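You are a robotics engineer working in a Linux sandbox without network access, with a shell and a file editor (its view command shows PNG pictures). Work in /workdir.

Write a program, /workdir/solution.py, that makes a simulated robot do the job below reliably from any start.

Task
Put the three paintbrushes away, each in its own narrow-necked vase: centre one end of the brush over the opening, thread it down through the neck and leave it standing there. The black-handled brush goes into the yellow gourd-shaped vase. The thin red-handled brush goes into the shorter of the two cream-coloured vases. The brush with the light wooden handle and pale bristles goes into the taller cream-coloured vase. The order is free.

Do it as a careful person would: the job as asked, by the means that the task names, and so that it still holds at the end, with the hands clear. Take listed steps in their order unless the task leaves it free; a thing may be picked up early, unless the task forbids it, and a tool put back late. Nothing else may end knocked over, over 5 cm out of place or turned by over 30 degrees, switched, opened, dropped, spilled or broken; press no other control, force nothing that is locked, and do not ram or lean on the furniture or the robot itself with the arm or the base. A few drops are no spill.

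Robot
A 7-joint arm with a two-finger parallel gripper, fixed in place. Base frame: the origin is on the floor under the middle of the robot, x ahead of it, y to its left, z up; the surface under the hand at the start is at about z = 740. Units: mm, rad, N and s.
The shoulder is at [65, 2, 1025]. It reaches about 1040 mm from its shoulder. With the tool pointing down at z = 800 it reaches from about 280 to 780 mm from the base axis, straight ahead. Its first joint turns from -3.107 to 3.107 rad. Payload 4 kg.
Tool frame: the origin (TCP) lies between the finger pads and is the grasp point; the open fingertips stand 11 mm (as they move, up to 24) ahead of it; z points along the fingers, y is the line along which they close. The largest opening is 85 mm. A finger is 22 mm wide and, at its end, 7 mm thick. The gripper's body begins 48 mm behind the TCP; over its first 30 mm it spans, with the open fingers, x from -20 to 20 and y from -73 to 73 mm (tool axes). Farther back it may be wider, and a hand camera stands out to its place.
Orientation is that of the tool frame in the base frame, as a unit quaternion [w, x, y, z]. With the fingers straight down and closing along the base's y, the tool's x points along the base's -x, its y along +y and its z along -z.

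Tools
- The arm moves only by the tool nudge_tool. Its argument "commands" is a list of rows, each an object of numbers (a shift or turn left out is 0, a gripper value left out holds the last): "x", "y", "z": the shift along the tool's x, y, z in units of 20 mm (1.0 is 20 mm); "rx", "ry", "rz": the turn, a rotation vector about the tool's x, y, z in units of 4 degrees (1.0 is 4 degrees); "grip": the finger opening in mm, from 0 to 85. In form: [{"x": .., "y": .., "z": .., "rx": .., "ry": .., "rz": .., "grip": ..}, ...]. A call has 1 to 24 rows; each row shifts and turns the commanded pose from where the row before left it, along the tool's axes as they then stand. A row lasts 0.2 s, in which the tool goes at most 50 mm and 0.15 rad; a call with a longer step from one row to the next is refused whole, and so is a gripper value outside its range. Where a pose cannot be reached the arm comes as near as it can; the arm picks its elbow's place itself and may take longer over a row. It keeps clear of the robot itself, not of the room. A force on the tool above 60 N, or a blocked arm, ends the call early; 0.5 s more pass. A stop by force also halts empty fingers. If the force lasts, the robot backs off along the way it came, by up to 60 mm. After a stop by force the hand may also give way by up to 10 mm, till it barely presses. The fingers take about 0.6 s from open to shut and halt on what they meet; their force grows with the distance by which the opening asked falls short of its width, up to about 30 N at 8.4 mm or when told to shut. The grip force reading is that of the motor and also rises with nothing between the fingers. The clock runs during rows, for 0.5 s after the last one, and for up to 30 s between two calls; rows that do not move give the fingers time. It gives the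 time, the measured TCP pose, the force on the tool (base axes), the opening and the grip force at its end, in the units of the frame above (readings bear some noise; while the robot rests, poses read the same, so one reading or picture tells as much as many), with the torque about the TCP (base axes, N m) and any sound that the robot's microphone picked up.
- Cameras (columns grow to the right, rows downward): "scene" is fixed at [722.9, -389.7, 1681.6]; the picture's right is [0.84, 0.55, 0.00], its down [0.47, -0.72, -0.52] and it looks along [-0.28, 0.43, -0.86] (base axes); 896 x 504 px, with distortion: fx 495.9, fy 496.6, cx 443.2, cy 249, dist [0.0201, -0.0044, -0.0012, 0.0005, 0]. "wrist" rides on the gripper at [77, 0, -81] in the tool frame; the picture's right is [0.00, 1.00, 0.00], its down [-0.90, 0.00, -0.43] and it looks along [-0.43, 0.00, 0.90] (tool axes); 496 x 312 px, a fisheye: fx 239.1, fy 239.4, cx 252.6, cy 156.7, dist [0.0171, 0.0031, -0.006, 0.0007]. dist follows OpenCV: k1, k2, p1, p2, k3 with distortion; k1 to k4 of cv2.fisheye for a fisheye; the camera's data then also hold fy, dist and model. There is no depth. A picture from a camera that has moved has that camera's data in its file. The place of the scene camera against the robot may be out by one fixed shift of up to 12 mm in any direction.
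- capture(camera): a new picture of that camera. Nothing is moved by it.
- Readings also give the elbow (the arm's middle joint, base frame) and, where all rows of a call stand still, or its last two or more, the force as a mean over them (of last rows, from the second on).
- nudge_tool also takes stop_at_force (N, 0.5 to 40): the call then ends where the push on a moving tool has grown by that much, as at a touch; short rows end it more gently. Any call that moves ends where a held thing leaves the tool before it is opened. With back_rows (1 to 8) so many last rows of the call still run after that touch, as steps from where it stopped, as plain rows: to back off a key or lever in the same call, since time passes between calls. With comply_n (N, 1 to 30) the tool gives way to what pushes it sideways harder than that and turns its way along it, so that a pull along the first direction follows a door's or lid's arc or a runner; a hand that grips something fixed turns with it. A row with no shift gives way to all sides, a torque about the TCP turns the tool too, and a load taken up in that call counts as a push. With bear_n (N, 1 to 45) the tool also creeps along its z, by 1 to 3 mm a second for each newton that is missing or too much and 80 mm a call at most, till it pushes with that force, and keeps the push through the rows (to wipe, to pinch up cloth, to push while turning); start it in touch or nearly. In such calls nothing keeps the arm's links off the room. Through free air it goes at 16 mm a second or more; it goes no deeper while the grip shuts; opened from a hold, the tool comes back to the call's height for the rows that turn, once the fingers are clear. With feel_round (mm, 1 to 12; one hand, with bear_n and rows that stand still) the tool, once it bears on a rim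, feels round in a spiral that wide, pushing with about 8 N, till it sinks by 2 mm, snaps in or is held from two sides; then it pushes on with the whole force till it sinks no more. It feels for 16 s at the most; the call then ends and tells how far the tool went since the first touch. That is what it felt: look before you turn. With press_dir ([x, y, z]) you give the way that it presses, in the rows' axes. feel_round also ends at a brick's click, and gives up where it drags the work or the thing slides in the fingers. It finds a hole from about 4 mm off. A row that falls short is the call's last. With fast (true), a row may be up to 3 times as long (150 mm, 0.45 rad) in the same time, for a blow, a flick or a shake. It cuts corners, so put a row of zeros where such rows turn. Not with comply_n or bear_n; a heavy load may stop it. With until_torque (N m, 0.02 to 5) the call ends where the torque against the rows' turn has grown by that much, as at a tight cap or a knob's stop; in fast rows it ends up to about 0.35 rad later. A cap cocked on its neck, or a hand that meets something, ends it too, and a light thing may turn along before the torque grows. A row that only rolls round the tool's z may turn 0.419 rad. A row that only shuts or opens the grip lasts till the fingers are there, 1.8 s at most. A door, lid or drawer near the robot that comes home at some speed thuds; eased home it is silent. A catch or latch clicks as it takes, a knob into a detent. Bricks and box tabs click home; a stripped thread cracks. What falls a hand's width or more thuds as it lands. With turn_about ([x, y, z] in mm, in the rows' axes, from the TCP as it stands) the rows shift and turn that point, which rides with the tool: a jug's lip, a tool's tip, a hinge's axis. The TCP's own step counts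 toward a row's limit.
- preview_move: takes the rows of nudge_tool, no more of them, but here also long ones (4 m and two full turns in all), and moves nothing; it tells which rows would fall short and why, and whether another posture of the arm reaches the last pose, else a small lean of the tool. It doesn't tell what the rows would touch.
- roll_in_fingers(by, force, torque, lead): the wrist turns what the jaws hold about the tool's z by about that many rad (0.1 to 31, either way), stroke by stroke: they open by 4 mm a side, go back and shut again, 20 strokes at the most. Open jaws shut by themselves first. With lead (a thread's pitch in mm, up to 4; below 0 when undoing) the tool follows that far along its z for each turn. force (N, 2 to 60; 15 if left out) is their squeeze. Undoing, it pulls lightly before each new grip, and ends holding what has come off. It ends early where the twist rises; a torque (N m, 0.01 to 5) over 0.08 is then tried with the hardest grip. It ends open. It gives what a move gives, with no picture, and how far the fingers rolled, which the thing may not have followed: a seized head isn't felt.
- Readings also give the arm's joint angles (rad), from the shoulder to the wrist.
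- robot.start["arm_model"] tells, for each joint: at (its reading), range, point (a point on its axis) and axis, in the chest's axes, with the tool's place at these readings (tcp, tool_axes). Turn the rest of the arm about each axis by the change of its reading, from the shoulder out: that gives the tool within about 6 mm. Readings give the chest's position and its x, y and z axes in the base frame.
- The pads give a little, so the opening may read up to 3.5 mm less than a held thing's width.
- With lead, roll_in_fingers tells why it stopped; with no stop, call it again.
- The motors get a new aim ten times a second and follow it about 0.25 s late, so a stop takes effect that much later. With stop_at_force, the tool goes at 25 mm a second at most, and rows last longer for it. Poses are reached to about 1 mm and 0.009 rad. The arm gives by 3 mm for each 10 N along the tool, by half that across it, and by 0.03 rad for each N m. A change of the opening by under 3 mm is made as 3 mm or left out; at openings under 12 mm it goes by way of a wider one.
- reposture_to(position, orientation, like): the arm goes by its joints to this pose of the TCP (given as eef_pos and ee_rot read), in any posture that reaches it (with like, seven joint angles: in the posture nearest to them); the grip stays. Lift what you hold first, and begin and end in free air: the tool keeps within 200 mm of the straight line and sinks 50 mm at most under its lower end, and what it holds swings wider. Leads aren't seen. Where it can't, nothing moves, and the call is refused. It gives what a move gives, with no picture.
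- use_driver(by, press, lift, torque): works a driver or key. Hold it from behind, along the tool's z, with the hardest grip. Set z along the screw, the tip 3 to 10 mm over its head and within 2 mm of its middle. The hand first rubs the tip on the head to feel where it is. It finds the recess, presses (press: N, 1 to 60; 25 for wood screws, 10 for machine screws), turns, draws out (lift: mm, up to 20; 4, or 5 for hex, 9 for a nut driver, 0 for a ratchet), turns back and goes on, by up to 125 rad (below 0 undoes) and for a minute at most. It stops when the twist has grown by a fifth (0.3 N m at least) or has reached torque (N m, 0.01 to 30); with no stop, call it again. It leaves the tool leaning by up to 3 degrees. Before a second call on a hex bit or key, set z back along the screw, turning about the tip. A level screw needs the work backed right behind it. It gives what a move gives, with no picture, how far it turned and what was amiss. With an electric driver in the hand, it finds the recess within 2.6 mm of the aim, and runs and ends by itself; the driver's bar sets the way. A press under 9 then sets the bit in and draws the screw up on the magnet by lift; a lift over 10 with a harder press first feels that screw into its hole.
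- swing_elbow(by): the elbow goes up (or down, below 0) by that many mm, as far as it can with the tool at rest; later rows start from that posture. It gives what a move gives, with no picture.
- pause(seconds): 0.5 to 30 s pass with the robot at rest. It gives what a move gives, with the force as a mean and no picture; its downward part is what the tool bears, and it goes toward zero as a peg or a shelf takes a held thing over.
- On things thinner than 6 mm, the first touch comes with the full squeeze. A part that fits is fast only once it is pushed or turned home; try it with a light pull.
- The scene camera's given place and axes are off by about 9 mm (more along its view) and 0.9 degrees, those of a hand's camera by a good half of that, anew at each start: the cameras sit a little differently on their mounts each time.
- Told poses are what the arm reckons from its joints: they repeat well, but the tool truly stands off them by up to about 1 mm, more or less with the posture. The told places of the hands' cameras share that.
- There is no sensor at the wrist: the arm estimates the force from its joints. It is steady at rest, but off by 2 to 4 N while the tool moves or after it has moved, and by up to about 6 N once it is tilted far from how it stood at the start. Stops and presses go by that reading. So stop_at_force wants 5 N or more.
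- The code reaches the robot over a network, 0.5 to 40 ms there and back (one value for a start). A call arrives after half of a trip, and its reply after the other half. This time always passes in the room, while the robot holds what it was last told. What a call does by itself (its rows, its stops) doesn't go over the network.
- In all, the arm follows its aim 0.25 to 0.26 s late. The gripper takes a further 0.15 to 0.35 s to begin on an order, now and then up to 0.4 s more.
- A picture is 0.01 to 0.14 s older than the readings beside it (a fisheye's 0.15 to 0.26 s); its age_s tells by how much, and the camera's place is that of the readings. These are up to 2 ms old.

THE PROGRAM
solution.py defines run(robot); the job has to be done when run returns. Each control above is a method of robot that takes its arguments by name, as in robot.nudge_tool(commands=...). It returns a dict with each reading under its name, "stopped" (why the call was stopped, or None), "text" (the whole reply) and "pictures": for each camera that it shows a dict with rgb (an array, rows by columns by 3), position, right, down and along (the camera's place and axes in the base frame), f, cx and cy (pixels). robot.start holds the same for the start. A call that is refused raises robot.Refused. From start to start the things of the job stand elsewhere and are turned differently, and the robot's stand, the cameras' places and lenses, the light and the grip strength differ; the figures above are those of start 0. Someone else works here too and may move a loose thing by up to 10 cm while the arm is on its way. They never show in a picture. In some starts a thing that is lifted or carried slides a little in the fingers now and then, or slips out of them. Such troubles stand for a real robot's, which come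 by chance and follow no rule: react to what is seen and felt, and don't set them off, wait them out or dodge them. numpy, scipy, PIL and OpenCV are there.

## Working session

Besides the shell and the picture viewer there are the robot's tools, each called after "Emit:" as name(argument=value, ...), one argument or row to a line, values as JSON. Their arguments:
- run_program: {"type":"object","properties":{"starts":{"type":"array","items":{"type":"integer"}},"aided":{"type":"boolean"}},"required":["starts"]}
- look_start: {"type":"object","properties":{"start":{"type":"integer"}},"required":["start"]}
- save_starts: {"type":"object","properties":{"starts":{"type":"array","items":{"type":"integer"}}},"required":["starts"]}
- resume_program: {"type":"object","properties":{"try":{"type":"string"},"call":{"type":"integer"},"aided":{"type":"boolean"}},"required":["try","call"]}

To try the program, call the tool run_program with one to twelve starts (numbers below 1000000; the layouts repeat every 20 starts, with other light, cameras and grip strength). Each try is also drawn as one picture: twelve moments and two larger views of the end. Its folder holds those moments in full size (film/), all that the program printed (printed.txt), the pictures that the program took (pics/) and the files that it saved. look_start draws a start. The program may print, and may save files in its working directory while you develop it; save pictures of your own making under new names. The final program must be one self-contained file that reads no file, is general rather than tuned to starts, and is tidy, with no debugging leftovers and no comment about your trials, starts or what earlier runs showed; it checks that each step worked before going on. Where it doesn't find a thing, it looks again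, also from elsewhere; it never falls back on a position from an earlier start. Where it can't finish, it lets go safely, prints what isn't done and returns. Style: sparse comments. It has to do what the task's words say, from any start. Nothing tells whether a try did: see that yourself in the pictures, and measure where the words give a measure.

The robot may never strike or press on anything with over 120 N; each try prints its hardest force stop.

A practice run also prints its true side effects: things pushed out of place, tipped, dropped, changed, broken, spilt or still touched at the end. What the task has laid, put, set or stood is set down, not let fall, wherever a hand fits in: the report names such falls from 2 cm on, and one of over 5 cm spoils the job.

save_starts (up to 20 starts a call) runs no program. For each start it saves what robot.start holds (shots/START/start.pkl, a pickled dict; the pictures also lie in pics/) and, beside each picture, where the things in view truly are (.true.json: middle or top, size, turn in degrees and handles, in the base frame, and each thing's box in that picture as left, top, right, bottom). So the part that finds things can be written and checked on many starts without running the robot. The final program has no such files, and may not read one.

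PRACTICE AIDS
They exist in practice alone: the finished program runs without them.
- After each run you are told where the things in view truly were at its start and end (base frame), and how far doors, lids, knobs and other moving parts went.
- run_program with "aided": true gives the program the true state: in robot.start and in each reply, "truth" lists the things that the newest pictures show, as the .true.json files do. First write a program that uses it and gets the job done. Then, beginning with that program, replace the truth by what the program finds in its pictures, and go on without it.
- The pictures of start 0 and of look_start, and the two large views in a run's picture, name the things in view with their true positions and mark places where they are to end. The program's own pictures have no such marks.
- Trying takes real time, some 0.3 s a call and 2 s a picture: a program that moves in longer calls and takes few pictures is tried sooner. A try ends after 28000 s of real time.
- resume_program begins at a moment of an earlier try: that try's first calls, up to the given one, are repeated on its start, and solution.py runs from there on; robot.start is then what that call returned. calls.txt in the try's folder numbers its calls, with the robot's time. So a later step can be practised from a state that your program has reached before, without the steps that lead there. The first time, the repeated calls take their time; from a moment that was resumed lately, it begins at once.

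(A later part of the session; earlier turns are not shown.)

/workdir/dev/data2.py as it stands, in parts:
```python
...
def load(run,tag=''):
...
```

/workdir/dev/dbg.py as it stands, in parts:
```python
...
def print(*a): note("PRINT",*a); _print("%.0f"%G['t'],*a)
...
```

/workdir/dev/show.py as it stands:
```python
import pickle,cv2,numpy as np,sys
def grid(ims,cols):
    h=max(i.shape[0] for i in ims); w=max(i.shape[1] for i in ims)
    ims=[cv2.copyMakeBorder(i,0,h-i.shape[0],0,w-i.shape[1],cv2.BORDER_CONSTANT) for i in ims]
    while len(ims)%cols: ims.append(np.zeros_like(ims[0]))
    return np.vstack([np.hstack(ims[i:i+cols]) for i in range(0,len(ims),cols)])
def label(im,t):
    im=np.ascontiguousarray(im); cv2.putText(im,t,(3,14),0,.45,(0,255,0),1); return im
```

```bash
cd /workdir/dev && cat data2.py; cat ../runs/008_start36/notes.txt | head -120; ls ../runs/008_start36
```

```text
import glob,os,pickle,time
from show import grid,label
np.set_printoptions(precision=2,suppress=True,linewidth=200)
def load(run,tag=''):
    out=[]
    for l in pickle.load(open(f'/workdir/runs/{run}/log2.pkl','rb')):
        if tag not in l['tag']: continue
        pic=dict(l['pic']); pic['rgb']=cv2.imdecode(pic['rgb'],1); h=None
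        if l['held']:
            h=Held.__new__(Held); h.__dict__.update(l['held']); h.grasp=Grasp(*h.grasp)
        v=View(pic,l['p'],l['R'],l['width'],l['mount'],h.spheres() if h else ()); v.rgb=pic['rgb']; v.held=h; v.l=l; v.tag=l['tag']; v.truth=l['truth']; out.append(v)
    return out
def runs(pat): return sorted(os.path.basename(os.path.dirname(p)) for p in glob.glob(f'/workdir/runs/{pat}/log2.pkl'))
def bgr(lab): return (np.clip(cv2.cvtColor(lab,cv2.COLOR_Lab2BGR),0,1)*255).astype(np.uint8)
def err(t,p):
    a=np.radians(t['yaw']); d=p[:2]-t['centre'][:2]; return np.array([d@heading(a)[:2],d@heading(a+np.pi/2)[:2],(np.degrees(p[2]-a)+180)%360-180])
  31.7 vase gourd vase [493.8 -67.6] [-0.2  0.4]
  31.7 vase short cream vase [625.1  45.9] [0.1 0.9]
  31.7 vase tall cream vase [488.1 129.5] [0.1 0.5]
  31.7 find red brush (641, 1081) 0.30 [-0.4  0.2  1.1] next 0.16
  31.7 find wooden brush (641, 1081) 0.61 [-0.4 -0.2  0.6] next 0.18
  31.7 find black brush (641, 1081) 0.41 [ 2.   0.2 -0.1] next 0.21
  31.7 mount [-6.2  4.3 -4.3  0.3 -0.2 -0. ]
  31.7 ===== black brush
  40.7 find black brush (461, 461) 0.32 [ 4.   0.4 -0.7] next 0.17
  43.7 hover black brush (152, 1, 17) [ 0.6  0.2  0.2  2.  -0.3  0.7 -2.2]
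  46.9 moved black brush [440.0, 281.0, 746.0] [410.0, 236.0, 745.0] -115.0 12
  48.6 moved black brush [410.0, 236.0, 745.0] [404.0, 224.0, 746.0] -115.0 2
  51.5 stop stopped in row 12: the force on the tool changed by as much as was asked; the commanded pose now lies on the r [412.3, 224.7, 765.3] [1.6, 0.9, 2.7]
  53.4 moved black brush [404.0, 224.0, 746.0] [410.0, 221.0, 745.0] -117.0 13
  57.6 picked black brush 10.8
  62.7 vase gourd vase [493.7 -68. ] [-0.3 -0. ]
  75.6 tip 19.7 clear 1.0 angle 27.4 was 17.1 skew 0.012 true 18.1 
  75.6 follow 0.45 0.45 -0.2
  85.7 tip 20.4 clear 1.0 angle 27.8 was 27.4 skew 0.012 true 18.4 
  85.7 follow 0.45 0.41 -0.8
  89.3 lower True [-0.4 -0.  -0.4]
  90.3 mouth gourd vase 1.64
  90.3 follow 0.57 0.51 -1.8
  93.5 lower True [ 0.5 -0.4  2.1]
  96.8 moved gourd vase [494.0, -68.0, 815.0] [484.0, -27.0, 814.0] 60.0 31
  96.8 lower True [ 0.   0.6 -3.3]
  97.7 moved gourd vase [484.0, -27.0, 814.0] [435.0, 15.0, 776.0] 23.0 92
  97.7 moved tall cream vase [488.0, 129.0, 815.0] [488.0, 134.0, 815.0] 7.0 0
  99.0 moved black brush [429.0, -122.0, 747.0] [421.0, -126.0, 746.0] -66.0 2
  99.0 moved gourd vase [435.0, 15.0, 776.0] [414.0, 6.0, 776.0] 23.0 92
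  99.0 vase gourd vase [493.7 -68. ] [ 79.7 -74. ]
 108.0 change gourd vase 0.00 (array([ 3. , -5.1]), np.float64(0.2319683241823382))
 108.0 PRINT black brush: it does not show in the gourd vase
 127.5 sought gourd vase
 127.5 find black brush (461, 461) 0.21 [-1.7  4.5 -3.9] next 0.19
 127.5 CHEAT black brush
 145.2 sought gourd vase
 153.7 vase tall cream vase [488.5 135.1] [0.5 1.1]
 153.7 sought tall cream vase
 153.7 find black brush (461, 461) 0.19 [ 269.6  251.9 -143.7] next 0.19
 153.7 CHEAT black brush
 173.2 sought gourd vase
 173.2 find black brush (461, 461) 0.21 [-2.4  1.1  0.6] next 0.19
 173.2 CHEAT black brush
 177.4 hover black brush (152, 1, 22) [-0.5  0.6  0.1  1.4 -0.3  1.5 -0.5]
 185.0 stop stopped in row 12: the force on the tool changed by as much as was asked; the commanded pose now lies on the r [446.2, -180.7, 765.3] [2.2, -0.4, 2.9]
 190.9 picked black brush 12.0
 209.3 sought gourd vase
 225.7 sought gourd vase
 242.4 sought gourd vase
 258.2 sought gourd vase
 258.2 PRINT black brush: the gourd vase was not found
 274.7 sought gourd vase
 290.8 sought gourd vase
 307.9 sought gourd vase
 323.7 sought gourd vase
 323.7 PRINT black brush: the gourd vase was not found
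 340.1 sought gourd vase
 351.6 moved gourd vase [414.0, 6.0, 776.0] [429.0, 12.0, 776.0] 23.0 92
 351.6 stop the held thing left the tool; the commanded pose is now the measured one [439.1, 7.4, 1108.9] [1.2, 0.9, -0.3]
 351.6 PRINT black brush: it slipped out of the fingers
 352.9 moved black brush [448.0, 81.0, 780.0] [457.0, 75.0, 746.0] -33.0 178
 352.9 moved gourd vase [429.0, 12.0, 776.0] [456.0, 24.0, 776.0] 23.0 92
 375.1 sought gourd vase
 375.1 find black brush (461, 461) 0.23 [101.6 -28.  149.6] next 0.18
 375.1 CHEAT black brush
 392.6 sought gourd vase
 392.6 find black brush (461, 461) 0.19 [110.2 -17.5 160.3] next 0.18
 392.6 CHEAT black brush
 414.7 sought gourd vase
 414.7 find black brush (461, 461) 0.19 [102.4 -26.2 146.4] next 0.18
 414.7 CHEAT black brush
 420.4 hover black brush (167.2, 1, -12) [ 0.   0.4 -0.2  1.8  0.3  0.9 -0.9]
 423.9 moved gourd vase [456.0, 24.0, 776.0] [452.0, 22.0, 776.0] 23.0 92
 425.6 moved gourd vase [452.0, 22.0, 776.0] [449.0, 21.0, 775.0] 23.0 92
 425.6 stop stopped in row 6: the force on the tool changed by as much as was asked; the commanded pose now lies on the ro [519.2, 36.6, 779.2] [1.7, 0.6, 3.0]
 427.2 stop stopped in row 6: the force on the tool changed by as much as was asked; the commanded pose now lies on the ro [518.5, 35.5, 778.8] [1.8, 1.5, 2.5]
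 427.2 PRINT black brush: the fingers met something above the table
 435.6 find black brush (461, 461) 0.22 [106.8 -12.  165.6] next 0.21
 435.6 CHEAT black brush
 438.8 hover black brush (167.2, 1, -12) [ 0.2  0.3 -0.   1.8  0.2  0.9 -0.9]
 443.7 stop stopped in row 5: the force on the tool changed by as much as was asked; the commanded pose now lies on the ro [518.2, 35.8, 778.1] [2.1, 2.6, -0.9]
 445.4 stop stopped in row 6: the force on the tool changed by as much as was asked; the commanded pose now lies on the ro [518.6, 36.0, 776.9] [2.6, 1.5, 0.4]
 445.4 PRINT black brush: the fingers met something above the table
 453.2 find black brush (461, 461) 0.23 [108.5 -14.3 162.6] next 0.17
 453.2 CHEAT black brush
 455.3 hover black brush (24.7, 1, -12) [ 0.3  0.2 -0.2  2.   0.3  0.9 -1.3]
 462.6 stop stopped in row 10: the force on the tool changed by as much as was asked; the commanded pose now lies on the r [398.8, 113.5, 764.7] [-0.1, 1.3, 1.1]
 466.7 moved gourd vase [449.0, 20.0, 775.0] [450.0, 15.0, 780.0] 25.0 85
 468.9 moved gourd vase [450.0, 15.0, 780.0] [422.0, 6.0, 776.0] 27.0 92
 468.9 picked black brush 8.0
 482.0 lower True [ 0.3 -0.3 -0.8]
 484.8 laid {'red brush': array([ 356.7, -170.4,    1.3]), 'wooden brush': array([556.7, 311.4,   4.9]), 'black brush': array([470. , 410. ,   5.2])}
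 488.9 find black brush (461, 461) 0.46 [-1.9  1.8 -0.4] next 0.22
 491.7 hover black brush (152, 1, 22) [ 0.4  0.7 -0.2  1.2 -0.3  1.2 -1.5]
 499.9 stop stopped in row 13: the force on the tool changed by as much as was asked; the commanded pose now lies on the r [502.5, 359.6, 765.3] [1.6, 1.0, 1.3]
 505.6 stop stopped in row 7: the held thing left the tool; the commanded pose is now the measured one [502.2, 359.9, 954.6] [0.1, 0.7, 0.9]
 505.6 PRINT black brush: it slipped out of the fingers
 506.9 moved black brush [471.0, 304.0, 746.0] [466.0, 301.0, 746.0] -65.0 2
 511.8 find black brush (461, 461) 0.37 [-1.3  1.6 -1.6] next 0.28
 515.6 find black brush (461, 461) 0.36 [-1.4  0.8 -0.7] next 0.28
 520.1 find black brush (461, 461) 0.47 [-1.3  2.  -2.1] next 0.24
 522.3 hover black brush (114.0, 1, 0) [ 0.6  0.5 -0.   1.4  0.   1.2 -1.8]
 529.6 stop stopped in row 11: the force on the tool changed by as much as was asked; the commanded pose now lies on the r [474.8, 285.9, 762.9] [0.1, 1.2, 1.4]
 535.4 picked black brush 11.6
 546.4 lower True [-0.1  0.4 -0.6]
 549.1 laid {'red brush': array([ 356.7, -170.4,    1.3]), 'wooden brush': array([556.7, 311.4,   4.9]), 'black brush': array([470. , 410. ,   5.2])}
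 553.8 find black brush (461, 461) 0.45 [-1.2  2.1  0.1] next 0.23
 556.6 hover black brush (152, 1, 22) [ 0.4  0.7 -0.2  1.2 -0.3  1.2 -1.5]
 564.5 stop stopped in row 13: the force on the tool changed by as much as was asked; the commanded pose now lies on the r [502.5, 358.5, 765.3] [0.1, -1.0, 2.3]
 570.3 picked black brush 12.0
 587.1 sought gourd vase
 603.5 sought gourd vase
 620.6 sought gourd vase
 638.5 sought gourd vase
 638.5 PRINT black brush: the gourd vase was not found
 657.5 sought gourd vase
 667.1 lower True [0.4 0.4 2.4]
 669.7 laid {'red brush': array([ 356.7, -170.4,    1.3]), 'wooden brush': array([556.7, 311.4,   4.9]), 'black brush': array([440., 200.,   1.])}
 669.7 end black brush [ 18. 194. -30.] 2
calls.txt
film
film.png
log2.pkl
notes.txt
pics
printed.txt
solution.py
```

```bash
cd /workdir/dev && grep -h -c CHEAT ../runs/008_*/notes.txt; grep -B1 CHEAT ../runs/008_*/notes.txt | head -40; echo; cat ../runs/008_start35/notes.txt | head -90
```

```text
0
0
0
1
0
0
16
1
21
0
../runs/008_start33/notes.txt-  78.0 find wooden brush (461, 461) 0.18 [-253.2   91.8  -21. ] next 0.17
../runs/008_start33/notes.txt:  78.0 CHEAT wooden brush
--
../runs/008_start36/notes.txt- 127.5 find black brush (461, 461) 0.21 [-1.7  4.5 -3.9] next 0.19
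../runs/008_start36/notes.txt: 127.5 CHEAT black brush
--
../runs/008_start36/notes.txt- 153.7 find black brush (461, 461) 0.19 [ 269.6  251.9 -143.7] next 0.19
../runs/008_start36/notes.txt: 153.7 CHEAT black brush
--
../runs/008_start36/notes.txt- 173.2 find black brush (461, 461) 0.21 [-2.4  1.1  0.6] next 0.19
../runs/008_start36/notes.txt: 173.2 CHEAT black brush
--
../runs/008_start36/notes.txt- 375.1 find black brush (461, 461) 0.23 [101.6 -28.  149.6] next 0.18
../runs/008_start36/notes.txt: 375.1 CHEAT black brush
--
../runs/008_start36/notes.txt- 392.6 find black brush (461, 461) 0.19 [110.2 -17.5 160.3] next 0.18
../runs/008_start36/notes.txt: 392.6 CHEAT black brush
--
../runs/008_start36/notes.txt- 414.7 find black brush (461, 461) 0.19 [102.4 -26.2 146.4] next 0.18
../runs/008_start36/notes.txt: 414.7 CHEAT black brush
--
../runs/008_start36/notes.txt- 435.6 find black brush (461, 461) 0.22 [106.8 -12.  165.6] next 0.21
../runs/008_start36/notes.txt: 435.6 CHEAT black brush
--
../runs/008_start36/notes.txt- 453.2 find black brush (461, 461) 0.23 [108.5 -14.3 162.6] next 0.17
../runs/008_start36/notes.txt: 453.2 CHEAT black brush
--
../runs/008_start36/notes.txt- 812.1 find red brush (641, 1081) 0.22 [-2.7  0.6  1.1] next 0.16
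../runs/008_start36/notes.txt: 812.1 CHEAT red brush
--
../runs/008_start36/notes.txt- 848.2 find red brush (461, 461) 0.19 [-0.4 -1.4  1. ] next 0.16
../runs/008_start36/notes.txt: 848.2 CHEAT red brush
--
../runs/008_start36/notes.txt- 970.5 find red brush (461, 461) 0.30 [13.   2.6 -2.1] next 0.29
../runs/008_start36/notes.txt: 970.5 CHEAT red brush
--
../runs/008_start36/notes.txt-1393.5 find black brush (461, 461) 0.20 [431.2 150.5 152.4] next 0.16
../runs/008_start36/notes.txt:1393.5 CHEAT black brush
--
../runs/008_start36/notes.txt-1411.3 find black brush (461, 461) 0.17 [529.8  74.6 155.1] next 0.17

  35.0 vase gourd vase [633.5 132.7] [ 0.5 -0.3]
  35.0 vase short cream vase [556.8  13.2] [0.8 0.2]
  35.0 vase tall cream vase [535. 210.] [1. 0.]
  35.0 find red brush (641, 1081) 0.73 [-0.  -0.  -0.3] next 0.22
  35.0 find wooden brush (641, 1081) 0.51 [-0.7  0.3 -0.4] next 0.17
  35.0 find black brush (641, 1081) 0.28 [-0.6  1.   0. ] next 0.17
  35.0 mount [ 3.  -3.5 -8.6 -0.4 -0.1 -0.1]
  35.0 ===== red brush
  44.4 find red brush (461, 461) 0.65 [ 2.   0.9 -0.6] next 0.20
  51.5 hover red brush (132, 1, 22) [-0.2  0.7 -0.   1.3  0.1  1.6  0.1]
  59.8 stop stopped in row 12: the force on the tool changed by as much as was asked; the commanded pose now lies on the r [493.7, -74.5, 765.5] [1.5, -0.1, -0.4]
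  65.7 picked red brush 9.2
  69.2 vase short cream vase [556.5  13.3] [0.5 0.3]
  84.2 tip 28.2 clear 1.0 angle 22.4 was 22.0 skew 0.003 true 22.0 
  84.2 follow 0.86 0.79 -1.2
  87.7 lower True [0.4 1.1 0.4]
  88.7 mouth short cream vase 1.80
  88.7 follow 0.99 0.99 0.0
  91.5 lower True [ 0.4  0.5 -1.1]
  94.2 lower True [ 0.2 -0.4  2.2]
  97.4 vase short cream vase [556.5  13.3] [0.5 0.3]
 108.1 change short cream vase 0.49 (array([ 0. , -0.3]), np.float64(0.6396305592705688))
 108.1 end red brush [ 1. 12. 61.] 95
 108.1 ===== black brush
 112.6 find black brush (461, 461) 0.35 [-0.2 -0.8  0. ] next 0.16
 116.1 hover black brush (152, 1, 22) [ 0.2  0.1  0.2  2.1 -0.5  0.9 -1.5]
 123.8 stop stopped in row 11: the force on the tool changed by as much as was asked; the commanded pose now lies on the r [385.5, 115.0, 765.4] [1.0, 0.2, 2.0]
 129.9 picked black brush 12.1
 134.9 vase gourd vase [633.2 132.5] [ 0.2 -0.5]
 148.8 tip 62.3 clear 1.0 angle 20.0 was 22.0 skew 0.006 true 20.0 
 148.8 follow 0.91 0.41 8.0
 152.4 lower True [-0.6  0.1  0.5]
 153.4 mouth gourd vase 1.52
 153.4 follow 0.87 0.57 2.2
 154.8 PRINT black brush: it slid in the fingers
 161.5 vase gourd vase [633.1 132.3] [ 0.1 -0.7]
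 165.8 refused reposture_to it found no way there; nothing moved
 165.8 refused reposture_to it found no way there; nothing moved
 165.8 refused reposture_to it found no way there; nothing moved
 182.6 tip 58.9 clear 1.0 angle 19.6 was 20.0 skew 0.006 true 20.0 
 182.6 follow 0.74 0.56 3.2
 186.1 lower True [ 0.4 -0.1  0.2]
 187.1 mouth gourd vase 1.53
 187.1 follow 0.69 0.41 -9.8
 188.5 PRINT black brush: it slid in the fingers
 194.9 vase gourd vase [633.4 132.3] [ 0.4 -0.7]
 199.2 refused reposture_to it found no way there; nothing moved
 199.2 refused reposture_to it found no way there; nothing moved
 215.5 tip 44.9 clear 1.0 angle 23.6 was 19.6 skew 0.006 true 24.6 
 215.5 follow 0.76 -0.05 12.2
 219.2 lower True [-0.2 -0.1  0.4]
 220.2 mouth gourd vase 1.56
 220.2 follow 0.89 0.85 -1.0
 223.4 lower True [0.1 1.  0.2]
 226.6 lower True [ 0.2  0.9 -0.5]
 229.3 vase gourd vase [633.4 132.3] [ 0.4 -0.7]
 238.5 change gourd vase 0.53 (array([0.3, 0.6]), np.float64(0.6141602015260014))
 238.5 end black brush [-1.  4. 25.] 95
 238.5 ===== wooden brush
 243.3 find wooden brush (461, 461) 0.58 [-1.1 -1.3  1.6] next 0.24
 246.6 hover wooden brush (120.0, -1, 12) [ 0.8  0.8  0.1  1.  -0.2  1.3 -1.9]
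 259.9 stop stopped in row 1: the held thing left the tool; the commanded pose is now the measured one [462.4, 475.3, 789.8] [0.4, 0.3, 0.2]
 259.9 PRINT wooden brush: it slipped out of the fingers
 268.0 find wooden brush (461, 461) 0.53 [-1.7 -0.6  1.1] next 0.29
 274.1 find wooden brush (461, 461) 0.54 [-1.  -1.5  0.6] next 0.29
 277.7 find wooden brush (461, 461) 0.59 [-0.7  0.1  0.6] next 0.29
 284.6 hover wooden brush (158, 1, 17) [ 1.   1.1 -0.2  0.3  0.4  1.9  0.9]
 298.0 stop stopped in row 4: the held thing left the tool; the commanded pose is now the measured one [449.0, 505.7, 864.3] [-0.2, -2.0, -0.5]
 298.0 PRINT wooden brush: it slipped out of the fingers
 305.2 find wooden brush (461, 461) 0.52 [-0.7 -1.9  1.1] next 0.27
 309.2 find wooden brush (461, 461) 0.50 [ 0.  -1.5  1.4] next 0.28
 313.9 find wooden brush (461, 461) 0.46 [-0.7 -1.2  0.9] next 0.26
 316.4 hover wooden brush (158, 1, 17) [1.1 1.1 0.2 0.4 0.1 1.8 1. ]
 330.8 stop stopped in row 7: the held thing left the tool; the commanded pose is now the measured one [450.5, 502.8, 942.7] [-0.3, -0.8, -0.8]
 330.8 PRINT wooden brush: it slipped out of the fingers
 337.4 find wooden brush (461, 461) 0.41 [-1.5 -2.   1.7] next 0.28
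 341.4 find wooden brush (461, 461) 0.43 [-1.2 -0.8  1.7] next 0.28
 346.1 find wooden brush (461, 461) 0.40 [-1.8 -0.2  1.1] next 0.27
 348.7 hover wooden brush (158, 1, 22) [1.1 1.  0.1 0.5 0.2 1.8 1.1]
 357.1 stop stopped in row 13: the force on the tool changed by as much as was asked; the commanded pose now lies on the r [419.5, 511.0, 764.9] [-0.6, -2.0, -0.5]
 362.8 stop stopped in row 7: the held thing left the tool; the commanded pose is now the measured one [420.3, 510.8, 933.0] [-0.4, -0.3, -0.7]
 362.8 PRINT wooden brush: it slipped out of the fingers
 364.1 moved wooden brush [484.0, 516.0, 747.0] [497.0, 519.0, 746.0] 100.0 178
 369.5 find wooden brush (461, 461) 0.42 [-0.5 -1.1  2.6] next 0.16
 373.5 find wooden brush (461, 461) 0.39 [-0.3 -0.7  2.6] next 0.16
 377.9 find wooden brush (461, 461) 0.42 [-0.9 -1.   2.2] next 0.16
 380.4 hover wooden brush (120.0, 1, -12) [ 0.8  0.9  0.   0.7 -0.2  1.4  1. ]
 389.6 stop stopped in row 12: the force on the tool changed by as much as was asked; the commanded pose now lies on the r [494.4, 539.0, 764.1] [1.3, -0.4, 1.0]
 395.6 picked wooden brush 11.2
 406.5 lower True [-0.   0.   0.1]
```

```bash
cd /workdir/runs && sed -n 1,400p 008_start35/calls.txt | awk 'NR>=1' | grep -n "" | sed -n '165,215p' | cut -c1-220; cat 008_start35/printed.txt
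```

```text
165:165 237.5 s reposture_to
166:166 238.5 s pause
167:167 238.6 s capture
168:168 239.9 s nudge_tool
169:169 242.3 s reposture_to
170:170 243.3 s pause
171:171 243.3 s capture
172:172 246.6 s reposture_to
173:173 247.9 s nudge_tool
174:174 249.9 s nudge_tool
175:175 251.4 s nudge_tool
176:176 254.5 s nudge_tool
177:177 255.2 s nudge_tool
178:178 257.2 s nudge_tool
179:179 258.2 s pause
180:180 258.2 s capture
181:181 259.4 s nudge_tool
182:182 259.9 s nudge_tool
183:183 261.0 s nudge_tool
184:184 262.9 s nudge_tool
185:185 264.8 s nudge_tool
186:186 267.0 s reposture_to
187:187 268.0 s pause
188:188 268.1 s capture
189:189 273.0 s reposture_to
190:190 274.1 s pause
191:191 274.1 s capture
192:192 276.7 s reposture_to
193:193 277.7 s pause
194:194 277.8 s capture
195:195 284.6 s reposture_to
196:196 286.1 s nudge_tool
197:197 288.0 s nudge_tool
198:198 289.6 s nudge_tool
199:199 292.7 s nudge_tool
200:200 293.4 s nudge_tool
201:201 294.7 s nudge_tool
202:202 295.8 s pause
203:203 295.8 s capture
204:204 296.9 s nudge_tool
205:205 298.0 s nudge_tool
206:206 299.1 s nudge_tool
207:207 300.0 s nudge_tool
208:208 301.1 s nudge_tool
209:209 304.2 s reposture_to
210:210 305.2 s pause
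211:211 305.2 s capture
212:212 308.2 s reposture_to
213:213 309.2 s pause
214:214 309.3 s capture
215:215 312.8 s reposture_to
155 black brush: it slid in the fingers
188 black brush: it slid in the fingers
260 wooden brush: it slipped out of the fingers
298 wooden brush: it slipped out of the fingers
331 wooden brush: it slipped out of the fingers
363 wooden brush: it slipped out of the fingers
```

```bash
cd /workdir/runs && grep -H "slipped\|held thing left" */notes.txt | grep "left the tool" | cut -c1-200; echo; grep -c "picked" 00[678]*/notes.txt | tr '\n' ' '; echo; sed -n 1,60p 008_start38/notes.txt | cut -c1-200
```

```text
005_start10/notes.txt:STOP time_s: 52.0 | eef_pos: [340.8, 488.3, 915.6] | ee_rot: [-0.117, 0.767, -0.612, -0.153] | contact_force: [-1.0, 0.6, -1.2] | ft_torque: [0.41, -0.24, -0.33] | gripper_width:
005_start5/notes.txt:STOP time_s: 98.7 | eef_pos: [424.7, 572.0, 786.6] | ee_rot: [0.187, 0.145, 0.971, -0.028] | contact_force: [1.4, 0.2, -1.5] | ft_torque: [0.05, -0.07, -0.15] | gripper_width: 0.0
006_start2/notes.txt: 476.6 stop stopped in row 3: the held thing left the tool; the commanded pose is now the measured one [641.2, -188.5, 909.2] [3.0, 0.8, -0.4]
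006_start3/notes.txt: 190.0 stop stopped in row 6: the held thing left the tool; the commanded pose is now the measured one [468.3, -19.8, 912.8] [-0.4, -1.0, -0.4]
007_start26/notes.txt:  64.5 stop stopped in row 4: the held thing left the tool; the commanded pose is now the measured one [439.9, 342.6, 787.6] [-0.8, 0.5, -0.4]
008_start35/notes.txt: 259.9 stop stopped in row 1: the held thing left the tool; the commanded pose is now the measured one [462.4, 475.3, 789.8] [0.4, 0.3, 0.2]
008_start35/notes.txt: 298.0 stop stopped in row 4: the held thing left the tool; the commanded pose is now the measured one [449.0, 505.7, 864.3] [-0.2, -2.0, -0.5]
008_start35/notes.txt: 330.8 stop stopped in row 7: the held thing left the tool; the commanded pose is now the measured one [450.5, 502.8, 942.7] [-0.3, -0.8, -0.8]
008_start35/notes.txt: 362.8 stop stopped in row 7: the held thing left the tool; the commanded pose is now the measured one [420.3, 510.8, 933.0] [-0.4, -0.3, -0.7]
008_start36/notes.txt: 351.6 stop the held thing left the tool; the commanded pose is now the measured one [439.1, 7.4, 1108.9] [1.2, 0.9, -0.3]
008_start36/notes.txt: 505.6 stop stopped in row 7: the held thing left the tool; the commanded pose is now the measured one [502.2, 359.9, 954.6] [0.1, 0.7, 0.9]
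008_start36/notes.txt:1127.7 stop stopped in row 5: the held thing left the tool; the commanded pose is now the measured one [472.1, 252.3, 889.1] [-0.7, 0.1, 0.1]
008_start36/notes.txt:1371.1 stop the held thing left the tool; the commanded pose is now the measured one [430.1, -21.4, 1108.1] [2.0, 0.3, 1.7]
008_start38/notes.txt: 264.0 stop stopped in row 7: the held thing left the tool; the commanded pose is now the measured one [327.1, 411.5, 948.8] [-0.8, -1.2, -1.1]

006_start0/notes.txt:2 006_start1/notes.txt:5 006_start2/notes.txt:6 006_start3/notes.txt:4 007_start20/notes.txt:6 007_start21/notes.txt:6 007_start22/notes.txt:3 007_start23/notes.txt:4 007_start24/notes.txt:3 007_start25/notes.txt:3 007_start26/notes.txt:4 007_start27/notes.txt:4 007_start28/notes.txt:3 007_start29/notes.txt:3 008_start30/notes.txt:4 008_start31/notes.txt:4 008_start32/notes.txt:3 008_start33/notes.txt:4 008_start34/notes.txt:4 008_start35/notes.txt:4 008_start36/notes.txt:12 008_start37/notes.txt:3 008_start38/notes.txt:2 008_start39/notes.txt:3 
  41.7 vase gourd vase [619.3   2.4] [ 0.3 -0.6]
  41.7 vase short cream vase [ 406.6 -217.9] [0.6 0.1]
  41.7 vase tall cream vase [523.9 140.7] [ 0.9 -0.3]
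  41.7 find red brush (641, 1081) 0.43 [ 2.2 -1.5  0.9] next 0.17
  41.7 find wooden brush (641, 1081) 0.55 [ 0.1 -0.9  0.6] next 0.20
  41.7 find black brush (641, 1081) 0.34 [-0.7  4.3 -3.1] next 0.19
  41.7 mount [ 2.3 -1.7 -9.   0.   0.5  0. ]
  41.7 ===== red brush
  51.0 find red brush (461, 461) 0.53 [ 2.4 -0.9  0.9] next 0.21
  57.6 hover red brush (132, 1, 22) [-0.2  0.6  0.   1.4 -0.   1.5 -0.1]
  61.1 moved red brush [444.0, -74.0, 744.0] [393.0, -40.0, 744.0] -15.0 0
  62.7 moved red brush [393.0, -40.0, 744.0] [384.0, -34.0, 744.0] -15.0 0
  65.6 stop stopped in row 12: the force on the tool changed by as much as was asked; the commanded pose now lies on the r [469.1, -82.3, 765.9] [-0.2, 1.5, 1.9]
  68.8 PRINT red brush: the fingers did not shut on it
  77.5 find red brush (461, 461) 0.66 [ 1.4 -0.4 -0.1] next 0.33
  80.8 find red brush (461, 461) 0.67 [ 1.2 -0.2 -0.1] next 0.34
  89.8 find red brush (461, 461) 0.67 [ 1.1 -0.4 -0.1] next 0.33
  94.0 hover red brush (132, 1, 22) [-0.1  0.5  0.   1.6 -0.   1.4 -0.1]
 102.0 stop stopped in row 12: the force on the tool changed by as much as was asked; the commanded pose now lies on the r [407.9, -39.9, 765.6] [-0.4, 0.9, 2.1]
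 108.0 picked red brush 9.3
 111.9 vase short cream vase [ 406.5 -217.7] [0.5 0.3]
 126.0 tip 28.6 clear 1.0 angle 22.0 was 22.0 skew 0.000 true 22.0 
 126.0 follow 0.81 0.72 -1.5
 129.8 lower True [-0.3 -0.4 -0.8]
 130.8 mouth short cream vase 1.78
 130.8 follow 0.97 0.97 -0.2
 133.6 lower True [-0.5 -0.3 -0.2]
 136.4 lower True [0.8 0.5 1.2]
 139.3 vase short cream vase [ 406.5 -217.7] [0.5 0.3]
 149.5 change short cream vase 0.37 (array([0.3, 0.1]), np.float64(0.6378484966889536))
 149.5 end red brush [ 5. 10. 61.] 97
 149.5 ===== black brush
 155.7 find black brush (461, 461) 0.37 [-0.8  2.9 -1.1] next 0.18
 165.2 hover black brush (152, 1, 22) [ 0.8  0.1 -0.2  2.2  0.5  1.   1.1]
 172.7 stop stopped in row 10: the force on the tool changed by as much as was asked; the commanded pose now lies on the r [299.8, 151.9, 765.5] [-1.7, 0.1, 0.3]
 178.8 picked black brush 12.1
 182.7 vase gourd vase [619.6   2.5] [ 0.6 -0.5]
 196.0 tip 53.6 clear 1.0 angle 21.6 was 22.0 skew 0.009 true 23.0 
 196.0 follow 0.80 0.43 6.8
 199.7 lower True [ 0.6 -0.3 -0.3]
 200.7 mouth gourd vase 1.60
 200.7 follow 0.97 0.50 2.2
 202.1 PRINT black brush: it slid in the fingers
 206.8 vase gourd vase [619.9   2.6] [ 0.9 -0.4]
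 217.9 tip 51.5 clear 1.0 angle 21.6 was 21.6 skew 0.009 true 22.6 
 217.9 follow 0.83 0.35 6.5
 221.7 lower True [-0.4 -0.1 -0.5]
 222.7 mouth gourd vase 1.45
 222.7 follow 0.92 0.72 1.2
 225.9 lower True [0.2 0.2 0.5]
 229.1 lower True [-0.7 -0.6 -0.3]
 231.2 vase gourd vase [619.9   2.6] [ 0.9 -0.4]
 238.8 change gourd vase 0.38 (array([-0.4,  0.1]), np.float64(0.686302979901768))
 238.8 end black brush [-1. -5. 25.] 94
 238.8 ===== wooden brush
 244.2 find wooden brush (461, 461) 0.46 [-0.2 -1.1 -0.1] next 0.16
 249.8 hover wooden brush (158, 1, 22) [ 0.2  0.6 -1.3  1.9  1.   0.9  2.3]
 258.0 stop stopped in row 13: the force on the tool changed by as much as was asked; the commanded pose now lies on the r [325.7, 412.1, 764.6] [-1.7, -0.4, 0.5]
 264.0 stop stopped in row 7: the held thing left the tool; the commanded pose is now the measured one [327.1, 411.5, 948.8] [-0.8, -1.2, -1.1]
 264.0 PRINT wooden brush: it slipped out of the fingers
```

View /workdir/runs/008_start38/film.png

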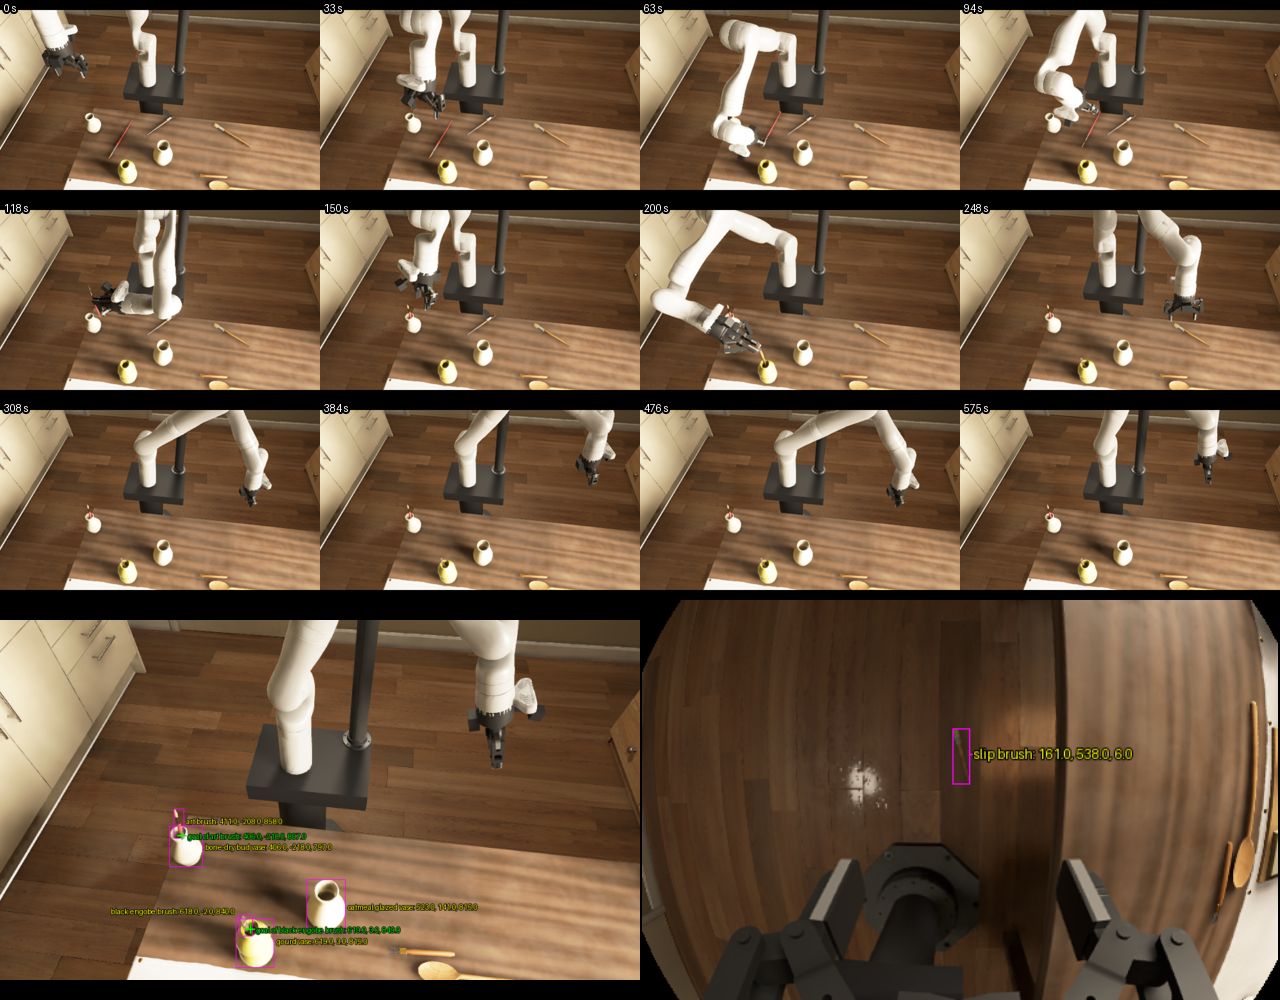

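```bash
cd /workdir/dev && cat show.py && cat > x1.py <<'E'
exec(open('all.py').read()); exec(open('data2.py').read())
ims=[]
for run in ['008_start35','008_start38','008_start36','008_start30','008_start33']:
    for v in load(run,'pick'):
        if v.held.name=='wooden brush' or run.endswith('36'):
            ims.append(label(cv2.resize(v.rgb[60:312,130:380,::-1],None,fx=1.2,fy=1.2),f"{run[-2:]} t{v.l['time']:.0f} w{v.width:.1f} z{v.p[2]:.1f} {v.held.grasp.along:.0f} {np.degrees(v.held.grasp.lean):.0f}"))
print(len(ims)); cv2.imwrite('x.png',grid(ims[:24],6))
E
python x1.py
```

```text
import pickle,cv2,numpy as np,sys
def grid(ims,cols):
    h=max(i.shape[0] for i in ims); w=max(i.shape[1] for i in ims)
    ims=[cv2.copyMakeBorder(i,0,h-i.shape[0],0,w-i.shape[1],cv2.BORDER_CONSTANT) for i in ims]
    while len(ims)%cols: ims.append(np.zeros_like(ims[0]))
    return np.vstack([np.hstack(ims[i:i+cols]) for i in range(0,len(ims),cols)])
def label(im,t):
    im=np.ascontiguousarray(im); cv2.putText(im,t,(3,14),0,.45,(0,255,0),1); return im
24
```

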